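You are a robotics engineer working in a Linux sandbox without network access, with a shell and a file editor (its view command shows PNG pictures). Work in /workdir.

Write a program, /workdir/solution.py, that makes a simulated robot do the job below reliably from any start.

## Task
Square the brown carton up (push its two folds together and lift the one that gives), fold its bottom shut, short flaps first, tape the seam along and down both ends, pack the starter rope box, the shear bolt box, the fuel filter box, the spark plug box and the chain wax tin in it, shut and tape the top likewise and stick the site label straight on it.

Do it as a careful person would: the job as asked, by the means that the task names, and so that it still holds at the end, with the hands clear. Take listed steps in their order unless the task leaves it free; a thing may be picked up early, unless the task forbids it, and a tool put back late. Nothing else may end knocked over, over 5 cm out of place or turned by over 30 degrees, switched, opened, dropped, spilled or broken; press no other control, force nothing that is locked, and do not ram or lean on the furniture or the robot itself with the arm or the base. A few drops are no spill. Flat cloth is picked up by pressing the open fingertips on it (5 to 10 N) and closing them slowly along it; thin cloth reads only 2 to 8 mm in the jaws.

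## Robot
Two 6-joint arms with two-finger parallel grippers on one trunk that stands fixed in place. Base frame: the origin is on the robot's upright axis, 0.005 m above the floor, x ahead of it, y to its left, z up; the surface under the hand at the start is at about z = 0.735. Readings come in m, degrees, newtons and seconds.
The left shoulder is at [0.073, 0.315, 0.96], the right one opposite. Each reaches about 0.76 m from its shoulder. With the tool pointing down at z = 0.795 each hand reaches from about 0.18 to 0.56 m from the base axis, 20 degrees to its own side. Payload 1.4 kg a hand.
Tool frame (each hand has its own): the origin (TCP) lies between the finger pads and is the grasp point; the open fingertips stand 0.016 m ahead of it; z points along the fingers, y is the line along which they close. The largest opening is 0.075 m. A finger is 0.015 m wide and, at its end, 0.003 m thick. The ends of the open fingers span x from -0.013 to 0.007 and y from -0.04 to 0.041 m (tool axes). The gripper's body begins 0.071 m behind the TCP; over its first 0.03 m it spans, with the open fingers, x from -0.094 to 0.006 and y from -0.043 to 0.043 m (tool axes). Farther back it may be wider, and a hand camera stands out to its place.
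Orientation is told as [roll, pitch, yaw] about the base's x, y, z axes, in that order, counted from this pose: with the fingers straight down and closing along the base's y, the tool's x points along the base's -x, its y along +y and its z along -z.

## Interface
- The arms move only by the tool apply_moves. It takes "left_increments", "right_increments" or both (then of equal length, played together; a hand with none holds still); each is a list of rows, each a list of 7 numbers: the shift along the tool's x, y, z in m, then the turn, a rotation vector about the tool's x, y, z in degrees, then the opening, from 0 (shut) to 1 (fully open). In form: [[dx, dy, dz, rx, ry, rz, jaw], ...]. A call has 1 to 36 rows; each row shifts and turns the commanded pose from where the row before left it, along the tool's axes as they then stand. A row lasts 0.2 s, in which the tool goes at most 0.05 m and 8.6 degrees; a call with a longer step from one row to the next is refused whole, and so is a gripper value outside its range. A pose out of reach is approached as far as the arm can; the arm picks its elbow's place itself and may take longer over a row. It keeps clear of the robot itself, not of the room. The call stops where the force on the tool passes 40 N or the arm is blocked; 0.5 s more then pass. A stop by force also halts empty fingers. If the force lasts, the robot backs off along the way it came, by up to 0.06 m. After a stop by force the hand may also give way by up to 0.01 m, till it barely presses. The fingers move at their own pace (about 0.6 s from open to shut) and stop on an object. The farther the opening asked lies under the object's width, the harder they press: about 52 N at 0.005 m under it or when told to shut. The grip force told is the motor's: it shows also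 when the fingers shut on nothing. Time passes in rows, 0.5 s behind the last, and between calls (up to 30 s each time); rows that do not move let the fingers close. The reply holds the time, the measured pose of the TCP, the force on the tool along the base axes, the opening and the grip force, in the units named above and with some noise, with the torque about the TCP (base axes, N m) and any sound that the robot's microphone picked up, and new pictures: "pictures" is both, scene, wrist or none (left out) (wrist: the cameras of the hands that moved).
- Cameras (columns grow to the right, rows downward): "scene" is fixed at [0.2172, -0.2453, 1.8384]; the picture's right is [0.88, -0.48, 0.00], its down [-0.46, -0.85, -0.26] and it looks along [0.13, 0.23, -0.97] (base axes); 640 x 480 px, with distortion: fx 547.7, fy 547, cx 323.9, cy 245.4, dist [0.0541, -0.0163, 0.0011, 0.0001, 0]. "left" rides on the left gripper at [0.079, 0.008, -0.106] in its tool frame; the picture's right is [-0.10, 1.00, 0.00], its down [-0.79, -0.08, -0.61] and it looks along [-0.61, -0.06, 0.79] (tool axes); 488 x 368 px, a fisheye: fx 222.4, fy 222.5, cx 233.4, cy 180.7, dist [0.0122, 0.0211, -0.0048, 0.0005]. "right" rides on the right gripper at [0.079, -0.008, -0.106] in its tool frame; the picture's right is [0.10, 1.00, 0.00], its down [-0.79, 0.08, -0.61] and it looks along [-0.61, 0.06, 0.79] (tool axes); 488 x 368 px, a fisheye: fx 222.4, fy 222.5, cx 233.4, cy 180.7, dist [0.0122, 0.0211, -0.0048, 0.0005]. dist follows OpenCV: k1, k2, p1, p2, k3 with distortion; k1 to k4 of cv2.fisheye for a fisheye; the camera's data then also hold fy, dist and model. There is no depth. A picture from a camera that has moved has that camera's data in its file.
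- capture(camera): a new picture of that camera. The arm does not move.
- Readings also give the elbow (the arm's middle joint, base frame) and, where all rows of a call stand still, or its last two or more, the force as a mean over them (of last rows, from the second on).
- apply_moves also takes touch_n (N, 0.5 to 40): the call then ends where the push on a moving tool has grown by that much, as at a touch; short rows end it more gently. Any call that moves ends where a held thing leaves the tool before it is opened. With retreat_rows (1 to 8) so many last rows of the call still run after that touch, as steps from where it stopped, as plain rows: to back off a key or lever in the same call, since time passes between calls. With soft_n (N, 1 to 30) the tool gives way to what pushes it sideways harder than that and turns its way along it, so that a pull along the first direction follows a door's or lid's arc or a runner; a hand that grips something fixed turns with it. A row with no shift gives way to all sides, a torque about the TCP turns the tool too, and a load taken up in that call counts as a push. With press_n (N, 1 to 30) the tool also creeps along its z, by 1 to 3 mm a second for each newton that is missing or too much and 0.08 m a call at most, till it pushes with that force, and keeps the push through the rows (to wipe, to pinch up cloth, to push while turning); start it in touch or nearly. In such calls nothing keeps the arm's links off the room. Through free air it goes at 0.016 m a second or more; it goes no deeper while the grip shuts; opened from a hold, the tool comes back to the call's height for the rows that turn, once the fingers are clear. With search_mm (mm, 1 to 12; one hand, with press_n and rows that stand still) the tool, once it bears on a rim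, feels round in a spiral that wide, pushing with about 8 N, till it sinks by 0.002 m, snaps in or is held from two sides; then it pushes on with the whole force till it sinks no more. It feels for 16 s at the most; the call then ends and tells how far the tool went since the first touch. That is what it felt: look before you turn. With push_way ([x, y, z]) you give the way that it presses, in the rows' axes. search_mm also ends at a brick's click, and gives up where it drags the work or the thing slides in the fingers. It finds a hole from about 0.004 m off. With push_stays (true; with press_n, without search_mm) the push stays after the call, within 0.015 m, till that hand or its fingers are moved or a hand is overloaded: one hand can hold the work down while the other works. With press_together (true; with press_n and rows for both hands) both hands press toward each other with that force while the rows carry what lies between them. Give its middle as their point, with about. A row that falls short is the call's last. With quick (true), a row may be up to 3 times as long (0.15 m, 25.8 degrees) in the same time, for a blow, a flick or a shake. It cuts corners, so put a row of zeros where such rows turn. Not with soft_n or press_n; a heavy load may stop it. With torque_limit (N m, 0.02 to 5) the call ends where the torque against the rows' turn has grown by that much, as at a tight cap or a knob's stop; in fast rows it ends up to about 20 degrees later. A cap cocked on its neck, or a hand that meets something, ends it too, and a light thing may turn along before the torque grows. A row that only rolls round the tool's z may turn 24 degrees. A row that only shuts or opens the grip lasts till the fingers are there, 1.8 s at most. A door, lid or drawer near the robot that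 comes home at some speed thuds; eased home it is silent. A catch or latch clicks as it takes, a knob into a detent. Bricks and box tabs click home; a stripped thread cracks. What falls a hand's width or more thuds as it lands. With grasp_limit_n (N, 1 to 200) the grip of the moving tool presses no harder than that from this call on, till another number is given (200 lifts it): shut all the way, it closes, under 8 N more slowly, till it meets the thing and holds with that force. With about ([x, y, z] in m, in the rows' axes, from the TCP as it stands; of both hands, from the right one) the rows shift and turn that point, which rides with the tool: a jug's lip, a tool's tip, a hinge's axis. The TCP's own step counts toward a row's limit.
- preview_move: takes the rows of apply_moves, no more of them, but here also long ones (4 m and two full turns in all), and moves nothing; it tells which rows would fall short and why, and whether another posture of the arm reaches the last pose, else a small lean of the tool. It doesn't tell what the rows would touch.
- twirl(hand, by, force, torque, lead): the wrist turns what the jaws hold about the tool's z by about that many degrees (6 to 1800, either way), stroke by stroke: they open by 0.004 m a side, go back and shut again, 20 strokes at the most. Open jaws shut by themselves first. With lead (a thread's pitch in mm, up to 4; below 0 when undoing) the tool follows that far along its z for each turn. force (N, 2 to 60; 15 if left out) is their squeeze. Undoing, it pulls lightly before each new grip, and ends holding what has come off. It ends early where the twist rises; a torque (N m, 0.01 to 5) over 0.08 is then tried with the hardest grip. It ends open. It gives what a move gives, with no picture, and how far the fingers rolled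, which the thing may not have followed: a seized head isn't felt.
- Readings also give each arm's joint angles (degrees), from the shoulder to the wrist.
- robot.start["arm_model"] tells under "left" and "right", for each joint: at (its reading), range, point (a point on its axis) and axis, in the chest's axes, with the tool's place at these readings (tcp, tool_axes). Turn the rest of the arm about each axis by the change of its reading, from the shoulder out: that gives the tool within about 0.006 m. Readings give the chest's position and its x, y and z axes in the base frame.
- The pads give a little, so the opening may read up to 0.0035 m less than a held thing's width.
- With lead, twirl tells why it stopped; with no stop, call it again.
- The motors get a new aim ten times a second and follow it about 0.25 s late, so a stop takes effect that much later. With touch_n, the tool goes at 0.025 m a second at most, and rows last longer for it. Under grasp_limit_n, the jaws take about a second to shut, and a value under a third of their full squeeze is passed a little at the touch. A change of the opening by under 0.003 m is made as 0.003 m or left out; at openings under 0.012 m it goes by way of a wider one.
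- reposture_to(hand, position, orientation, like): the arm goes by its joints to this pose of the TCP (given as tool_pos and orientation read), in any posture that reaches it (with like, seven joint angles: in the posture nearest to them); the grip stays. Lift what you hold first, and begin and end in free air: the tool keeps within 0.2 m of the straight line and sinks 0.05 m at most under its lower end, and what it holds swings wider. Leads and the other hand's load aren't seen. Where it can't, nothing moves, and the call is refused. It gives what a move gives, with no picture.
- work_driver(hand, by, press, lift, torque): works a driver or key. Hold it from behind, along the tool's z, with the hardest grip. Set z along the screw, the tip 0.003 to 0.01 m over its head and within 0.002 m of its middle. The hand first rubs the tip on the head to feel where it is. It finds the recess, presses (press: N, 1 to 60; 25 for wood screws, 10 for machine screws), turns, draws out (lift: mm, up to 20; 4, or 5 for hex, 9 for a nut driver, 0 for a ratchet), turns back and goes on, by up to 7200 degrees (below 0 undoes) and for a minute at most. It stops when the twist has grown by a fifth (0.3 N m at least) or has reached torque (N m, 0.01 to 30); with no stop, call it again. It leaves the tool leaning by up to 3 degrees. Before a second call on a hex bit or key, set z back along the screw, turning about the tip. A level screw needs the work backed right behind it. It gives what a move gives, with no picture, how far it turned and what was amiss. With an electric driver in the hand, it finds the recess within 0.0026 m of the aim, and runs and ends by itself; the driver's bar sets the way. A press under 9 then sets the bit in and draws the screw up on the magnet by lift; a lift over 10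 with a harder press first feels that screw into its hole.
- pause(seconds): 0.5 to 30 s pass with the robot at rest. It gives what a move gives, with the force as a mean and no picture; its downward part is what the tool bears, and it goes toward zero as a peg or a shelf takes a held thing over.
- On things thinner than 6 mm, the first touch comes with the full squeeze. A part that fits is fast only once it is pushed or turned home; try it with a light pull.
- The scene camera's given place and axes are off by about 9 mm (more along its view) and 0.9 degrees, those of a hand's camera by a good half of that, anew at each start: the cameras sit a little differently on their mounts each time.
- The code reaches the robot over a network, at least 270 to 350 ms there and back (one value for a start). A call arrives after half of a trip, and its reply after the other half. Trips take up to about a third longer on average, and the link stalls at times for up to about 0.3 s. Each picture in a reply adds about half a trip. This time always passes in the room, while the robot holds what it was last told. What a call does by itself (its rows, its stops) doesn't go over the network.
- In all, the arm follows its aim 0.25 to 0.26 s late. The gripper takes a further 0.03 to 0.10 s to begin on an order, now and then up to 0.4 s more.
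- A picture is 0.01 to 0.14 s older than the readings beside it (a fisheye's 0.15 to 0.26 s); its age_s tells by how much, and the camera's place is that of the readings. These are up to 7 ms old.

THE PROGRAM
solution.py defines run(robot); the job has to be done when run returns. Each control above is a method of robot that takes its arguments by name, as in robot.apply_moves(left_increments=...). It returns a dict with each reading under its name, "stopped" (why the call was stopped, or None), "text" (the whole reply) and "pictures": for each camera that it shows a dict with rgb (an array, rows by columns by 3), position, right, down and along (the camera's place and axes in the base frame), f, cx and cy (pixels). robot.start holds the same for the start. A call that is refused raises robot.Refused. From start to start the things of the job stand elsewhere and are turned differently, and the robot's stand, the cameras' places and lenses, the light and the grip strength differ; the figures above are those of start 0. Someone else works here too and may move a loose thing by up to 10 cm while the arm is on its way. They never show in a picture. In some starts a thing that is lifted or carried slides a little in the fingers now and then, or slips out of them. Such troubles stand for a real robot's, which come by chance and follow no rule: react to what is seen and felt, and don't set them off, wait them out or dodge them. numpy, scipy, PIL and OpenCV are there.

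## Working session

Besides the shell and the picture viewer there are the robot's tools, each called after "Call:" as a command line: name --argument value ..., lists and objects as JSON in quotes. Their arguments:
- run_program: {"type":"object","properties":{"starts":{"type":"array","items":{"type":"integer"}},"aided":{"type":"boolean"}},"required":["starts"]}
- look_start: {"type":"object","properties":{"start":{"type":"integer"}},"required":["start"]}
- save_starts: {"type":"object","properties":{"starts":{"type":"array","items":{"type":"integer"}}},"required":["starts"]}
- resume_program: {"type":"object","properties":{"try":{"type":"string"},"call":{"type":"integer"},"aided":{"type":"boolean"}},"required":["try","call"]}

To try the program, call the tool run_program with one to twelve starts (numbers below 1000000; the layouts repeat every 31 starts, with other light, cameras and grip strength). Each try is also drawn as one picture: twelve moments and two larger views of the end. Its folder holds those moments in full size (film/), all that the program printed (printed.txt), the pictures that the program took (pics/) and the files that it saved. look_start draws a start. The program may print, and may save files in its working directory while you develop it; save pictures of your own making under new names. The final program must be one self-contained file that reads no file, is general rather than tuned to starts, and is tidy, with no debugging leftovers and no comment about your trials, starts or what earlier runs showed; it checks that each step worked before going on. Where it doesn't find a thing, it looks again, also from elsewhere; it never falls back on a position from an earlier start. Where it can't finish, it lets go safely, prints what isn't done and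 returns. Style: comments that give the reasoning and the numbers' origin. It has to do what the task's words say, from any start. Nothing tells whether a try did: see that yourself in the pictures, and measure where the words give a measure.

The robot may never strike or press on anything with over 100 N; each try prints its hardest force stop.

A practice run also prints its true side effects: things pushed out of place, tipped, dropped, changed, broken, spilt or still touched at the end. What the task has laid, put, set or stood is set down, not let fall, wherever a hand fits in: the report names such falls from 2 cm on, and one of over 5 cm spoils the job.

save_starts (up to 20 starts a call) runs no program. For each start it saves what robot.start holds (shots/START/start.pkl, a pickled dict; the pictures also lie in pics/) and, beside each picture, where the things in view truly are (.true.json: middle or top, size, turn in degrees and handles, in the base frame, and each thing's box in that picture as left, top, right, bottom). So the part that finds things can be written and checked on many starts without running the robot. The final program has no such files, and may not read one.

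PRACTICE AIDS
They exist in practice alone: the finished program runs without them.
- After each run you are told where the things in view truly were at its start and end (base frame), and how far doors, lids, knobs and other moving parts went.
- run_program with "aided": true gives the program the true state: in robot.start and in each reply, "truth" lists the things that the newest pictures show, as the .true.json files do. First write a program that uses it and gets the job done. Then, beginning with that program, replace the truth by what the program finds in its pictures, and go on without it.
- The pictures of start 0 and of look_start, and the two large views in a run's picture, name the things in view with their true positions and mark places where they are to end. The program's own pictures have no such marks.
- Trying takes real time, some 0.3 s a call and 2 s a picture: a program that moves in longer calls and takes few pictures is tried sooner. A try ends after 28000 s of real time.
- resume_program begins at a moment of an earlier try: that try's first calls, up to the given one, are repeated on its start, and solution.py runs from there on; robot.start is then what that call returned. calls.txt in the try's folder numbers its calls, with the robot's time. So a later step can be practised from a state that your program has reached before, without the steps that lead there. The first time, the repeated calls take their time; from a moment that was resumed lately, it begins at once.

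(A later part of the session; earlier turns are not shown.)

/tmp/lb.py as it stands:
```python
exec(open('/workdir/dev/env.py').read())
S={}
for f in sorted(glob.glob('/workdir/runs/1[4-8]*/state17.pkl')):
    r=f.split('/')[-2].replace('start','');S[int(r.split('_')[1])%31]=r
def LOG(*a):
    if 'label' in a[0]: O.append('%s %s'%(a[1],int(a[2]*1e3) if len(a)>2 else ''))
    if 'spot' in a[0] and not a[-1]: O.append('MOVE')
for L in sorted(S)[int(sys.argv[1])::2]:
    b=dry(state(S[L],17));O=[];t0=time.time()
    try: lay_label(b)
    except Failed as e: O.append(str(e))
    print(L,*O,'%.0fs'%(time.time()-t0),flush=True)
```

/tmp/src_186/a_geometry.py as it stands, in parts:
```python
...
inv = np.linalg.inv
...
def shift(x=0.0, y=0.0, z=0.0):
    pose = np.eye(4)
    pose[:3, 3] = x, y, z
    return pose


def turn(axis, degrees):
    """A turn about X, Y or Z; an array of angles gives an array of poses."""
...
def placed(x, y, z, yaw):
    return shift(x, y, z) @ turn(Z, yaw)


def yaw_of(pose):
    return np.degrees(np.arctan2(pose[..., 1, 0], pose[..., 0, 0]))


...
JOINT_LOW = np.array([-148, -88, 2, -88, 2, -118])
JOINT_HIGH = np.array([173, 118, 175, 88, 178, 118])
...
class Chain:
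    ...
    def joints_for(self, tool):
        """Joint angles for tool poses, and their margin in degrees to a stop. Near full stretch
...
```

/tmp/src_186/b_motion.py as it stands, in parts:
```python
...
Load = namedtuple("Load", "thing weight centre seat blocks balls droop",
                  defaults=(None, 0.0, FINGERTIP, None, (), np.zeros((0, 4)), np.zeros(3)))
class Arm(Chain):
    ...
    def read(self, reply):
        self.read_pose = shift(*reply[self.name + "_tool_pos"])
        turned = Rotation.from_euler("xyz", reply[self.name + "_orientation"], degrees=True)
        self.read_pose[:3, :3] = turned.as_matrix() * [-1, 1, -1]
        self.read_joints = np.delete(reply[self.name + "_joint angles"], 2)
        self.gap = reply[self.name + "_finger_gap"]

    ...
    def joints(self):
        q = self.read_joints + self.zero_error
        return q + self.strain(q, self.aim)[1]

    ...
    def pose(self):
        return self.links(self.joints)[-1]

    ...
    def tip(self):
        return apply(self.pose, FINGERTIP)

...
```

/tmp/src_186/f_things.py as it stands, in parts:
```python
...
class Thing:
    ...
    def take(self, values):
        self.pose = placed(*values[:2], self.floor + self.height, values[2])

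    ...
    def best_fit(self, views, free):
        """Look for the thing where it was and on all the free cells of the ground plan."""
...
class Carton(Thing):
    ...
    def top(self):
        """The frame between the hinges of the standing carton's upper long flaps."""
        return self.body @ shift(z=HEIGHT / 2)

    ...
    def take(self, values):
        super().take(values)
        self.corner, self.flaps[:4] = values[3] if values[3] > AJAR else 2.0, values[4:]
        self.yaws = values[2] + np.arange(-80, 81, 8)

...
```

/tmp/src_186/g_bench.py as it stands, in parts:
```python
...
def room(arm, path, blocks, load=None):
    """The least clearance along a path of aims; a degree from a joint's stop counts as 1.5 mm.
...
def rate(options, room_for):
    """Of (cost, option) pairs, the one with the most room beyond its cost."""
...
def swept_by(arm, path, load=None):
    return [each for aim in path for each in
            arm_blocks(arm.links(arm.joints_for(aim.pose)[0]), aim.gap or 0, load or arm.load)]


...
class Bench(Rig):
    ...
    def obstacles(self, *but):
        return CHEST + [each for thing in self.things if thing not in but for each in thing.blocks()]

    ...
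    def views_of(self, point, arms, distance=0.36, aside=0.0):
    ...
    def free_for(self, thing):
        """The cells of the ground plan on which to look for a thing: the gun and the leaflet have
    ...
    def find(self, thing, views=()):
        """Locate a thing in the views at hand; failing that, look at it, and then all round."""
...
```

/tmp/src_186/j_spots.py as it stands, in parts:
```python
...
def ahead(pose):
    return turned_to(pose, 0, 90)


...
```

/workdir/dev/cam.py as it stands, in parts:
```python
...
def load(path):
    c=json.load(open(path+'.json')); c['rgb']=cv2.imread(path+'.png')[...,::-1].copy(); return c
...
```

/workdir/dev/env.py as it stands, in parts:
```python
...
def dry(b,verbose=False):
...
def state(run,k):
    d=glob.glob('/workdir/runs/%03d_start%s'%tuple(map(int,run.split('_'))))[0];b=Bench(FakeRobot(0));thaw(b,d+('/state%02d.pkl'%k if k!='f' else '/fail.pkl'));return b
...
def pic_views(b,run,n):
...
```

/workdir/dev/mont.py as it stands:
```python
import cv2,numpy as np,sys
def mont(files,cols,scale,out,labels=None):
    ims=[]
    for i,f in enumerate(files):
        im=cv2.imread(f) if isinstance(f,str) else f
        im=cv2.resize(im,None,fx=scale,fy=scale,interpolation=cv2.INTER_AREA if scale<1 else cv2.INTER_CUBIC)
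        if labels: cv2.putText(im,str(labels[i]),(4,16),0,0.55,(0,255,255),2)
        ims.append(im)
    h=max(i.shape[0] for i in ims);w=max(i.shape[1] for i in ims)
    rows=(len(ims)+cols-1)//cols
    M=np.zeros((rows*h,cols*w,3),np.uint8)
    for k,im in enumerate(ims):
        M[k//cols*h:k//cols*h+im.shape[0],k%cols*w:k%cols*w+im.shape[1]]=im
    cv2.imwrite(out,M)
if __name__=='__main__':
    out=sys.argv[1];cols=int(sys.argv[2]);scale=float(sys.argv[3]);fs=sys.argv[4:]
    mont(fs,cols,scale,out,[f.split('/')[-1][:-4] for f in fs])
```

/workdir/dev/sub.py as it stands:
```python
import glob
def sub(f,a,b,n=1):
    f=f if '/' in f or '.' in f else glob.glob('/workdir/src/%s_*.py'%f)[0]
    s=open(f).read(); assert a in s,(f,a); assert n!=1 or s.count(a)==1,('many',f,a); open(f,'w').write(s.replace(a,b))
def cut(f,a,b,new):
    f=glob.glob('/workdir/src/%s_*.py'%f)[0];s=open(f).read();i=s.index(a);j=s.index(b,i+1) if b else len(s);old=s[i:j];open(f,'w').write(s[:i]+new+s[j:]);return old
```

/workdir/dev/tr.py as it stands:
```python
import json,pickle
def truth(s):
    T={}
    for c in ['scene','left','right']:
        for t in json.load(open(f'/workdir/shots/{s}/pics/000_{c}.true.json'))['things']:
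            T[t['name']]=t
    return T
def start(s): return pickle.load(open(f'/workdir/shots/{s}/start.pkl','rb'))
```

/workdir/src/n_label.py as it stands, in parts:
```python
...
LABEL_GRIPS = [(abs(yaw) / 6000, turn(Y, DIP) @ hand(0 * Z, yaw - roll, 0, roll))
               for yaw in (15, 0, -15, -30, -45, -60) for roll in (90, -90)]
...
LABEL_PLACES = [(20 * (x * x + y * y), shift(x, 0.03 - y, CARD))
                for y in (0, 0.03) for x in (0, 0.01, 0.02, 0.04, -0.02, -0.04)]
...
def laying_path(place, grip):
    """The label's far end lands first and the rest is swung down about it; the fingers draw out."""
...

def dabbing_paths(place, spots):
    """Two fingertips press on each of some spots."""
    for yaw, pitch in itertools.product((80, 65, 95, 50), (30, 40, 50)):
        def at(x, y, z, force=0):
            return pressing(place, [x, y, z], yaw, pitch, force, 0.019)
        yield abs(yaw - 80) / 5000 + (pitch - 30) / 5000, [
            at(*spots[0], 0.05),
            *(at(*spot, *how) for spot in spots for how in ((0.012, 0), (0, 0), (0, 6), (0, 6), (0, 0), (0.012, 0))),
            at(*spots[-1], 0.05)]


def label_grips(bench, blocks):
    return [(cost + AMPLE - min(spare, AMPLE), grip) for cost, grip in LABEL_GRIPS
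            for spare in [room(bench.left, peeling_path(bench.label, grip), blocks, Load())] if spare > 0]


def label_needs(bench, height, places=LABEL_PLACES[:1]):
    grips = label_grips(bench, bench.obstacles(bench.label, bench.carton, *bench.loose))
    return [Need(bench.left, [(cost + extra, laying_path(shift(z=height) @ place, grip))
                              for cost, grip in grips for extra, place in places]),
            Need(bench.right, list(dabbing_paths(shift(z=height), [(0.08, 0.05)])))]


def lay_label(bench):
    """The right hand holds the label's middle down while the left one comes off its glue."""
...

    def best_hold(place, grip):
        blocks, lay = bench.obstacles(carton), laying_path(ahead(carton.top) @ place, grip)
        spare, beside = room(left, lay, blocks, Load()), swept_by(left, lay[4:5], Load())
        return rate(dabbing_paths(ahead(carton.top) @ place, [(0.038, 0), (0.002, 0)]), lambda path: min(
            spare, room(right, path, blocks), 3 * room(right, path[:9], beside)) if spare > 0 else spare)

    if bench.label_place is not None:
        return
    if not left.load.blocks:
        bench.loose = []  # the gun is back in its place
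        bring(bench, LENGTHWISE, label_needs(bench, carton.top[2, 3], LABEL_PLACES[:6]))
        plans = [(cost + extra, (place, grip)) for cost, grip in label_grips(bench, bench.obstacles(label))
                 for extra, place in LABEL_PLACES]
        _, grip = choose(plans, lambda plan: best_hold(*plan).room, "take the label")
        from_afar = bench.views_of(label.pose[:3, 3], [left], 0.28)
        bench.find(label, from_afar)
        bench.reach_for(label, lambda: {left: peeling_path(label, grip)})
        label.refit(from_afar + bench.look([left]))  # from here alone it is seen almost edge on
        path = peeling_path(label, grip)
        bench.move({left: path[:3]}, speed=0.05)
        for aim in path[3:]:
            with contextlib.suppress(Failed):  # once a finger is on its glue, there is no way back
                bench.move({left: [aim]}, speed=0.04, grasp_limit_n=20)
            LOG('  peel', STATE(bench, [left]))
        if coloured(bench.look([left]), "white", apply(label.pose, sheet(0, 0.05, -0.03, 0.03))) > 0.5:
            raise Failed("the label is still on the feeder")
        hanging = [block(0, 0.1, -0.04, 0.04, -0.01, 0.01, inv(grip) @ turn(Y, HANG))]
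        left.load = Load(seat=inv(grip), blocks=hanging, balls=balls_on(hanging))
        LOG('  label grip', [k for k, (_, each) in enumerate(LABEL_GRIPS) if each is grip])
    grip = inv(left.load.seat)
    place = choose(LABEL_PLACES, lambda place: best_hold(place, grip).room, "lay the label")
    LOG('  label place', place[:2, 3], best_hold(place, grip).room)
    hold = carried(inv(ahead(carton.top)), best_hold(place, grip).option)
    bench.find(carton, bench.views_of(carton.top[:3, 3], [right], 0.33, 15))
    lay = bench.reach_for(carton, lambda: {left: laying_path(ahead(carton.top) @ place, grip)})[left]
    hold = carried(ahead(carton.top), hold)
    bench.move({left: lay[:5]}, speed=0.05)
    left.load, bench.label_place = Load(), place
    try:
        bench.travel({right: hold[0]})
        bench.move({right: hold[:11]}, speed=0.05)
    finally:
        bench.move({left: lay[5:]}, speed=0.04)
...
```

View /workdir/v/a.png

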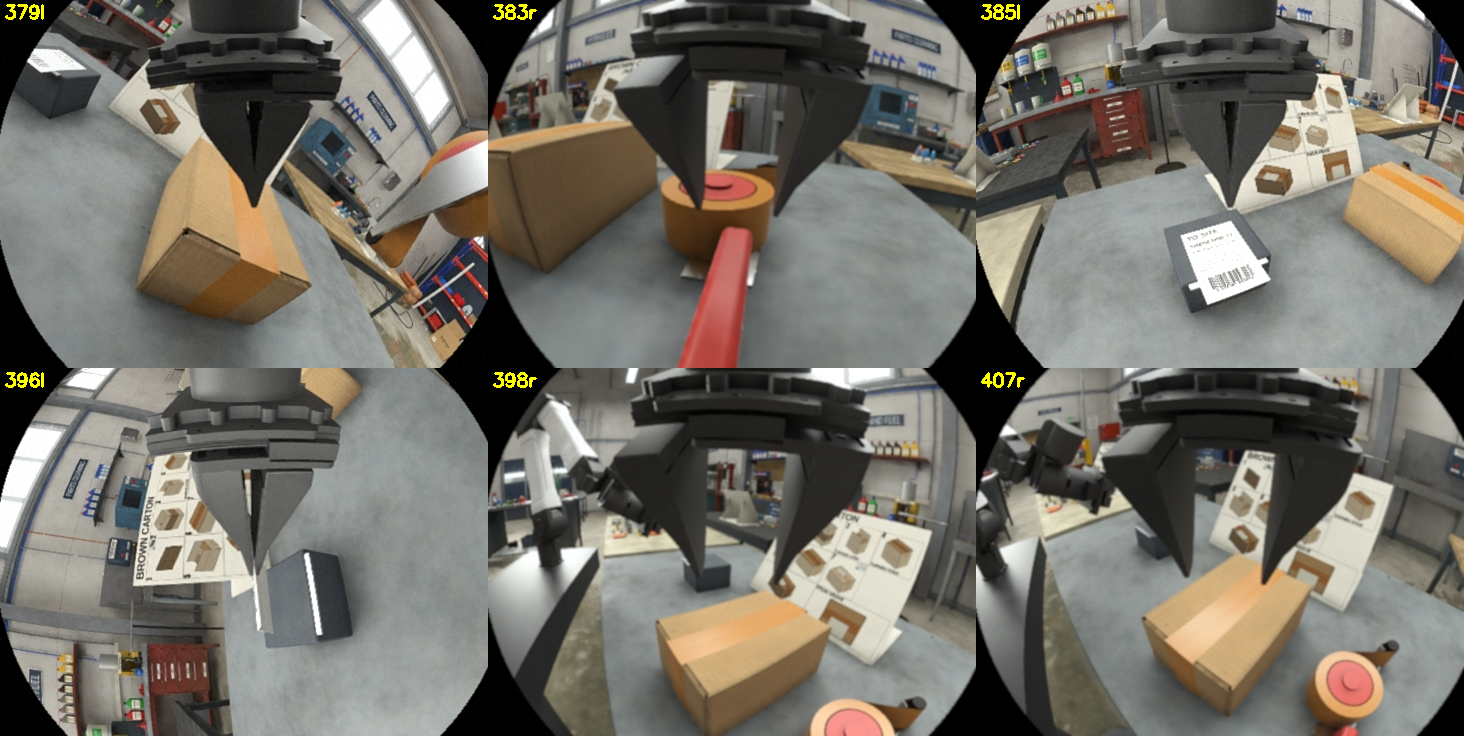

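```bash
cd /workdir && cat > /tmp/i270.py <<'E'
exec(open('/workdir/dev/env.py').read())
b=state('188_270',17);c=b.carton
print('aided', c.pose[:2,3],yaw_of(c.pose))
for n in (354,375,377,379,385,398,407):
    V=pic_views(b,'187_270',n)
    f=c.best_fit(V,b.free_for(c))
    print(n,f.values[:4],'%.2f %d'%(f.match,f.shown),[ (v.arm.name,v.arm.tip.round(3), v.arm.joints.round()) for v in V])
    if f.match>.5 and n in(354,398): c.take(f.values)
E
python3 /tmp/i270.py; tail -22 runs/187_start270/calls.txt; ls runs/187_start270/film
```

```text
aided [ 0.459 -0.025] -165.45971280064285
354 [   0.461   -0.02  -165.267   89.978] 0.56 916 [('left', array([ 0.404, -0.039,  0.198]), array([ 49.,  20.,  92.,  32., 105.,  19.])), ('right', array([ 0.542, -0.064,  0.315]), array([ 7., 36., 70., 32., 37., 98.]))]
375 [   0.459   -0.02  -165.16    89.983] 0.72 917 [('left', array([0.417, 0.073, 0.225]), array([ 27.,  13.,  92.,  49.,  67., -37.]))]
377 [   0.463   -0.009 -164.407   89.929] 0.96 318 [('left', array([0.635, 0.01 , 0.218]), array([ 16.,  45.,  69.,   9.,  36., -68.]))]
379 [   0.458   -0.019 -165.323   90.598] 0.60 503 [('left', array([0.338, 0.   , 0.15 ]), array([ 41.,  -1., 138.,  -4.,  86.,  62.]))]
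385 [   0.456   -0.015 -165.71    89.89 ] 0.86 629 [('left', array([0.404, 0.353, 0.2  ]), array([-10.,   6., 102.,  54.,  84., -17.]))]
398 [   0.458   -0.024 -163.5     89.229] 0.81 696 [('right', array([ 0.386, -0.148,  0.242]), array([ 15.,   6.,  96.,  53.,  65., -42.]))]
407 [   0.459   -0.023 -164.218   88.893] 0.74 612 [('right', array([ 0.369, -0.111,  0.247]), array([ 28.,  16.,  80.,  66.,  83., -18.]))]
340 1103.9 s apply_moves
341 1105.5 s apply_moves
342 1108.3 s apply_moves
343 1109.3 s apply_moves
344 1113.0 s apply_moves
345 1114.0 s apply_moves
346 1118.8 s apply_moves
347 1120.0 s apply_moves
348 1121.0 s apply_moves
349 1122.2 s apply_moves
350 1123.2 s apply_moves
351 1124.4 s apply_moves
352 1125.4 s apply_moves
353 1130.8 s apply_moves
354 1131.8 s apply_moves
355 1133.6 s apply_moves
356 1134.7 s apply_moves
357 1135.8 s apply_moves
358 1136.9 s apply_moves
359 1138.0 s apply_moves
360 1139.0 s apply_moves
361 1145.5 s apply_moves
00_0s.png
01_40s.png
02_92s.png
03_131s.png
04_193s.png
05_279s.png
06_344s.png
07_481s.png
08_672s.png
09_884s.png
10_982s.png
11_1146s.png
```

```bash
cd /workdir && cat src/a_geometry.py | sed -n 1,200p | grep -n "def joints_for" -A32; grep -n "def persist" -A22 src/h_carrying.py; grep -n "def recover" -A22 src/*.py
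```

```text
144:    def joints_for(self, tool):
145-        """Joint angles for tool poses, and their margin in degrees to a stop. Near full stretch
146-        the readings are poor; there 2.5 mm count as a degree."""
147-        tool = inv(self.shoulder) @ tool
148-        wrist = tool[..., :3, 3] - tool[..., :3, :3] @ WRIST_TO_TCP
149-        swing = np.degrees(np.arctan2(wrist[..., 1], wrist[..., 0]))
150-        local = turn(Z, -swing) @ tool
151-        slope = np.degrees(np.arctan2(local[..., 0, 2], local[..., 2, 2])) % 360
152-        bend = np.degrees(np.arcsin(np.clip(-local[..., 1, 2], -1, 1)))
153-        roll = np.degrees(np.arctan2(local[..., 1, 0], local[..., 1, 1]))
154-        out = norm(wrist[..., :2]) - 0.02 - WRIST_LINK * sin(slope)
155-        up = wrist[..., 2] - WRIST_LINK * cos(slope)
156-        span = np.hypot(out, up)
157-        elbow = (span ** 2 - UPPER_ARM ** 2 - FOREARM ** 2) / (2 * UPPER_ARM * FOREARM)
158-        elbow = np.degrees(np.arccos(np.clip(elbow, -1, 1)))
159-        lift = np.degrees(np.arctan2(out, up)
160-                          - np.arctan2(FOREARM * sin(elbow), UPPER_ARM + FOREARM * cos(elbow)))
161-        q = np.stack([-self.side * swing, lift, elbow + CRANK, slope - lift - elbow - CRANK,
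162-                      90 - self.side * bend, -self.side * roll], -1)
163-        margin = np.minimum(q - JOINT_LOW, JOINT_HIGH - q).min(-1)
164-        return q, np.minimum(margin, (UPPER_ARM + FOREARM - span) * 400)
165-
166-    def torques(self, frames, point, force):
167-        """The joint torques that a force at a point gives."""
168-        axes = (frames[..., :6, :3, :3] @ self.axes[..., None])[..., 0]
169-        return (axes * np.cross(point - frames[..., :6, :3, 3], force)).sum(-1)
170-
171-    def own_weight(self, frames):
172-        """Joint torques from the links' weights (estimated from their sizes), at their middles."""
173-        ends = frames[:, :3, 3]
174-        middles = np.vstack([(ends[1:5] + ends[2:6]) / 2, apply(frames[5], [0.015, 0, 0.075])])
175-        weights = np.array([12.7, 9.8, 4.4, 3.9, 6.9])  # from the upper arm to the gripper
176-        return np.tril(self.torques(frames, middles[:, None], -weights[:, None, None] * Z), 1).sum(0)
5:def persist(step, bench, *arguments):
6-    """Do a step that starts from what it sees; try again if it fails."""
7-    for tries_left in range(5, -1, -1):
8-        try:
9-            return step(bench, *arguments)
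10-        except Failed as trouble:
11-            recover(bench)
12-            if not tries_left:
13-                raise
14-            print(f"Once more, since {trouble}.")
15-        if tries_left == 3 and bench.carton.pose is not None:  # perhaps it is not where it is thought to be
16-            with contextlib.suppress(Failed):
17-                bench.recognise(bench.carton)
18-
19-
20-def recover(bench):
21-    """Get both hands into free air, and look for what has slipped out of them."""
22-    lost = [release(arm) for arm in bench.arms if arm.load.thing and has_slipped(arm)]
23-    bench.withdraw()
24-    for arm in bench.arms:  # in case the trouble came from that
25-        arm.astray = arm.astray or norm(arm.miss) > 0.008
26-    for thing in lost:
27-        search(bench, thing, bench.look())
src/h_carrying.py:20:def recover(bench):
src/h_carrying.py-21-    """Get both hands into free air, and look for what has slipped out of them."""
src/h_carrying.py-22-    lost = [release(arm) for arm in bench.arms if arm.load.thing and has_slipped(arm)]
src/h_carrying.py-23-    bench.withdraw()
src/h_carrying.py-24-    for arm in bench.arms:  # in case the trouble came from that
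src/h_carrying.py-25-        arm.astray = arm.astray or norm(arm.miss) > 0.008
src/h_carrying.py-26-    for thing in lost:
src/h_carrying.py-27-        search(bench, thing, bench.look())
src/h_carrying.py-28-
src/h_carrying.py-29-
src/h_carrying.py-30-def search(bench, thing, views):
src/h_carrying.py-31-    """Find a thing that has fallen on the table or on the feeder. Only in the carton can it be hidden."""
src/h_carrying.py-32-    for floor in (0.0, FEEDER_HEIGHT):
src/h_carrying.py-33-        thing.floor = floor
src/h_carrying.py-34-        with contextlib.suppress(Failed):
src/h_carrying.py-35-            return bench.find(thing, views)
src/h_carrying.py-36-        if thing in bench.goods and bench.carton.holds(thing.pose):
src/h_carrying.py-37-            return print(f"The {thing.name} was last held over the carton, and is not to be seen outside it.")
src/h_carrying.py-38-    raise Failed(f"the {thing.name} has fallen out of sight")
src/h_carrying.py-39-
src/h_carrying.py-40-
src/h_carrying.py-41-def has_slipped(arm):
src/h_carrying.py-42-    """Whether the jaws have shut far more than the 3.5 mm by which the pads give."""
```

```bash
cd /workdir && cat > /tmp/i270b.py <<'E'
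exec(open('/workdir/dev/env.py').read())
b=state('188_270',17);c=b.carton;b.loose=[];left,right=b.arms
print(JOINT_LOW,JOINT_HIGH)
G_=label_grips(b,b.obstacles(b.label))
idx=lambda g:[k for k,(_,e) in enumerate(LABEL_GRIPS) if e is g][0]
print([(round(x,4),idx(g)) for x,g in G_])
for x,y,yaw in ((.459,-.015,-166),(.459,-.019,-165.3),(.458,-.024,-163.5),(.458,-.03,-163.5)):
    c.pose=placed(x,y,0,yaw);print(x,y,yaw)
    for _,g in G_:
        out=[]
        for _,p in LABEL_PLACES:
            path=laying_path(ahead(c.top)@p,g);q,m=left.joints_for(np.array([a.pose for a in path]))
            out.append(int(m.min()))
        print('  ',idx(g),out,q[m.argmin()].round(),m.argmin())
E
python3 /tmp/i270b.py
```

```text
[-148  -88    2  -88    2 -118] [173 118 175  88 178 118]
[(0.0025, 0), (0.005, 7), (0.0075, 9), (0.01, 11)]
0.459 -0.015 -166
   0 [8, 8, 8, 7, 4, 0, -9, -7, -5, -4, -13, -16] [ 64.  71.  14. 105. 150.   2.] 0
   7 [-3, -2, -1, 0, -6, -9, -5, -4, -3, -1, -7, -10] [ 62.  19. 148. -43. 127. 128.] 8
   9 [1, 3, 4, 5, -1, -4, 1, 2, 2, 3, 0, -1] [ 53.  26. 155. -68. 106. 119.] 8
   11 [3, 4, 6, 7, -1, -7, 4, 4, 5, 5, 0, -4] [ 27.  26. 173. -92.  68. 111.] 9
0.459 -0.019 -165.3
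   0 [3, 5, 5, 4, 0, -4, -10, -8, -6, -6, -14, -18] [ 64.  71.  14. 106. 150.   4.] 0
   7 [-4, -3, -2, 0, -7, -10, -6, -5, -4, -2, -8, -11] [ 63.  20. 147. -42. 128. 129.] 8
   9 [1, 2, 3, 4, -1, -4, 0, 1, 2, 3, 0, -2] [ 54.  26. 153. -67. 108. 120.] 8
   11 [2, 4, 5, 6, -2, -8, 3, 4, 4, 5, 0, -4] [ 29.  26. 172. -92.  71. 112.] 9
0.458 -0.024 -163.5
   0 [-9, -7, -5, -4, -13, -18, -13, -11, -11, -11, -17, -20] [ 64.  72.  14. 109. 149.   7.] 0
   7 [-7, -6, -5, -2, -10, -13, -8, -7, -6, -4, -11, -13] [ 64.  21. 144. -38. 131. 132.] 8
   9 [0, 1, 1, 3, -1, -3, 0, 0, 0, 1, -2, -3] [ 56.  27. 152. -65. 112. 122.] 8
   11 [0, 1, 4, 5, -5, -11, 2, 3, 3, 4, -1, -5] [ 33.  26. 173. -93.  77. 114.] 9
0.458 -0.03 -163.5
   0 [-13, -11, -9, -6, -17, -21, -14, -13, -13, -13, -17, -21] [ 65.  72.  14. 109. 149.   8.] 0
   7 [-7, -6, -5, -3, -10, -13, -8, -7, -6, -4, -11, -14] [ 65.  21. 142. -37. 131. 132.] 8
   9 [0, 0, 1, 2, -1, -3, 0, 0, 0, 1, -2, -4] [ 57.  27. 150. -64. 112. 122.] 8
   11 [0, 1, 3, 5, -5, -10, 2, 2, 3, 4, 0, -4] [ 35.  26. 172. -93.  78. 114.] 9
```

```bash
cd /workdir && cp -r src /tmp/src_187 && python3 - <<'E'
exec(open('/workdir/dev/sub.py').read())
sub('n','''def dabbing_paths(place, spots):''','''def any_laying(place, grip):
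    """All that the laying may come to. From view to view the carton's yaw differs by up to 3 degrees;
    an arm near full stretch cannot follow that, and a peeled label cannot be put back."""
    return [aim for yaw in (-3, 3) for aim in laying_path(place @ turn(Z, yaw), grip)]


def dabbing_paths(place, spots):''')
sub('n','''[(cost + extra, laying_path(shift(z=height) @ place, grip))''','''[(cost + extra, any_laying(shift(z=height) @ place, grip))''')
sub('n','''    def best_hold(place, grip):
        blocks, lay = bench.obstacles(carton), laying_path(ahead(carton.top) @ place, grip)
        spare, beside = room(left, lay, blocks, Load()), swept_by(left, lay[4:5], Load())
        return rate(dabbing_paths(ahead(carton.top) @ place, [(0.038, 0), (0.002, 0)]), lambda path: min(
''','''    def best_hold(place, grip, laying=laying_path):
        blocks, place = bench.obstacles(carton), ahead(carton.top) @ place
        spare = room(left, laying(place, grip), blocks, Load())
        beside = swept_by(left, laying_path(place, grip)[4:5], Load())
        return rate(dabbing_paths(place, [(0.038, 0), (0.002, 0)]), lambda path: min(
''')
sub('n','''best_hold(*plan).room''','''best_hold(*plan, any_laying).room''')
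sub('n','''    bench.find(carton, bench.views_of(carton.top[:3, 3], [right], 0.33, 15))
    lay =''','''    lay =''')
sub('n','''    grip = inv(left.load.seat)
''','''    grip = inv(left.load.seat)
    bench.find(carton, bench.views_of(carton.top[:3, 3], [right], 0.33, 15))
''')
E
(timeout 550 python3 /tmp/lb.py 0 > /tmp/lb0.txt 2>&1 &) ; timeout 550 python3 /tmp/lb.py 1 > /tmp/lb1.txt 2>&1; sleep 15; sort -n /tmp/lb0.txt /tmp/lb1.txt
```

```text
0 [8]  [0.   0.03] 15 3s
1 [6]  [0.   0.03] 15 4s
2 [2]  [0.   0.03] 15 3s
3 [8]  [0.01 0.03] 15 4s
4 [8]  [0.   0.03] 15 4s
5 [2]  [0.01 0.03] 12 3s
6 [8]  [0.   0.03] 15 3s
7 [8]  [0.   0.03] 15 3s
8 [8]  [0.   0.03] 15 4s
9 [8]  [0.   0.03] 15 4s
10 [2]  [0.01 0.03] 7 4s
11 [2]  [0.   0.03] 10 3s
12 MOVE [2]  [0.01 0.03] 15 4s
13 [4]  [0.01 0.03] 15 2s
14 [2]  [0.   0.03] 15 2s
15 [8]  [0.   0.03] 15 4s
16 [2]  [0.   0.03] 15 2s
17 [6]  [0.01 0.03] 12 4s
18 [2]  [0.01 0.03] 15 3s
19 [6]  [0.02 0.03] 13 4s
20 MOVE [2]  [0.01 0.03] 15 4s
21 [6]  [0.01 0.03] 15 3s
22 MOVE [0]  [0.   0.03] 15 4s
23 MOVE [2]  [0.01 0.03] 15 4s
24 [2]  [0.   0.03] 15 3s
25 [8]  [0.   0.03] 15 3s
26 MOVE [9]  [0.   0.03] 15 4s
27 [2]  [0.   0.03] 13 3s
28 [2]  [0.02 0.03] 12 4s
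29 [10]  [0.   0.03] 12 4s
30 [2]  [0.01 0.03] 11 3s
```

```bash
cd /workdir && diff -r /tmp/src_187 src; cat > /tmp/lb2.py <<'E'
# the carton's estimate jumps once the label is held: does the plan survive? argv: part, old|new
exec(open('/workdir/dev/env.py').read())
if sys.argv[2]=='old': exec(open('/tmp/src_187/n_label.py').read())
S={}
for f in sorted(glob.glob('/workdir/runs/1[4-8]*/state17.pkl')):
    r=f.split('/')[-2].replace('start','');S[int(r.split('_')[1])%31]=r
def LOG(*a):
    if 'label grip' in a[0]: b.carton.pose=shift(*J[:2])@b.carton.pose@turn(Z,J[2])
    if 'label place' in a[0]: O.append(int(a[2]*1e3))
    if 'spot' in a[0] and not a[-1] and 'M' not in O: O.append('M')
for L in sorted(S)[int(sys.argv[1])::2]:
    O=[]
    for J in ((.003,-.006,2.5),(.003,.006,-2.5)):
        b=dry(state(S[L],17))
        if L==22: b.carton.pose=placed(.459,-.019,0,-165.3)
        try: lay_label(b)
        except Failed as e: O.append('FAIL')
    print(L,*O,end=' | ',flush=True)
E
for v in old new; do (timeout 270 python3 /tmp/lb2.py 0 $v > /tmp/l0.txt 2>&1 &  timeout 270 python3 /tmp/lb2.py 1 $v > /tmp/l1.txt 2>&1; wait); echo $v; cat /tmp/l0.txt /tmp/l1.txt; echo; done
```

```text
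diff -r /tmp/src_187/n_label.py src/n_label.py
31a32,37
> def any_laying(place, grip):
>     """All that the laying may come to. From view to view the carton's yaw differs by up to 3 degrees;
>     an arm near full stretch cannot follow that, and a peeled label cannot be put back."""
>     return [aim for yaw in (-3, 3) for aim in laying_path(place @ turn(Z, yaw), grip)]
> 
> 
50c56
<     return [Need(bench.left, [(cost + extra, laying_path(shift(z=height) @ place, grip))
---
>     return [Need(bench.left, [(cost + extra, any_laying(shift(z=height) @ place, grip))
60,63c66,70
<     def best_hold(place, grip):
<         blocks, lay = bench.obstacles(carton), laying_path(ahead(carton.top) @ place, grip)
<         spare, beside = room(left, lay, blocks, Load()), swept_by(left, lay[4:5], Load())
<         return rate(dabbing_paths(ahead(carton.top) @ place, [(0.038, 0), (0.002, 0)]), lambda path: min(
---
>     def best_hold(place, grip, laying=laying_path):
>         blocks, place = bench.obstacles(carton), ahead(carton.top) @ place
>         spare = room(left, laying(place, grip), blocks, Load())
>         beside = swept_by(left, laying_path(place, grip)[4:5], Load())
>         return rate(dabbing_paths(place, [(0.038, 0), (0.002, 0)]), lambda path: min(
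73c80
<         _, grip = choose(plans, lambda plan: best_hold(*plan).room, "take the label")
---
>         _, grip = choose(plans, lambda plan: best_hold(*plan, any_laying).room, "take the label")
89a97
>     bench.find(carton, bench.views_of(carton.top[:3, 3], [right], 0.33, 15))
93d100
<     bench.find(carton, bench.views_of(carton.top[:3, 3], [right], 0.33, 15))
old
0 14 15 | 2 15 15 | 4 15 14 | 6 15 15 | 8 9 13 | 10 12 8 | 12 11 13 | 14 15 15 | 16 15 15 | 18 13 13 | 20 15 3 | 22 FAIL 15 | 24 15 15 | 26 M 13 15 | 28 11 9 | 30 8 14 | 1 3 15 | 3 13 15 | 5 10 12 | 7 11 10 | 9 12 15 | 11 8 12 | 13 13 15 | 15 15 3 | 17 2 11 | 19 13 0 | 21 13 15 | 23 15 15 | 25 14 15 | 27 15 15 | 29 15 9 | 
new
0 14 15 | 2 15 15 | 4 15 14 | 6 15 15 | 8 14 8 | 10 12 8 | 12 M 15 13 | 14 15 15 | 16 15 15 | 18 13 13 | 20 M 15 15 | 22 M 15 15 | 24 15 15 | 26 M 15 15 | 28 11 9 | 30 8 14 | 1 15 15 | 3 13 15 | 5 10 12 | 7 15 15 | 9 15 15 | 11 8 12 | 13 13 15 | 15 15 3 | 17 15 13 | 19 10 14 | 21 13 15 | 23 M 13 15 | 25 14 15 | 27 15 15 | 29 15 9 | 
```

```bash
cd /workdir && python3 dev/final.py && cp solution.py /tmp/final_189.py && diff /tmp/final_187.py solution.py | wc -l && grep -c "LOG(\|DBG(" solution.py
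```

```text
unused arg facing tool
undefined set()
2893 lines; long: []
30
0
```

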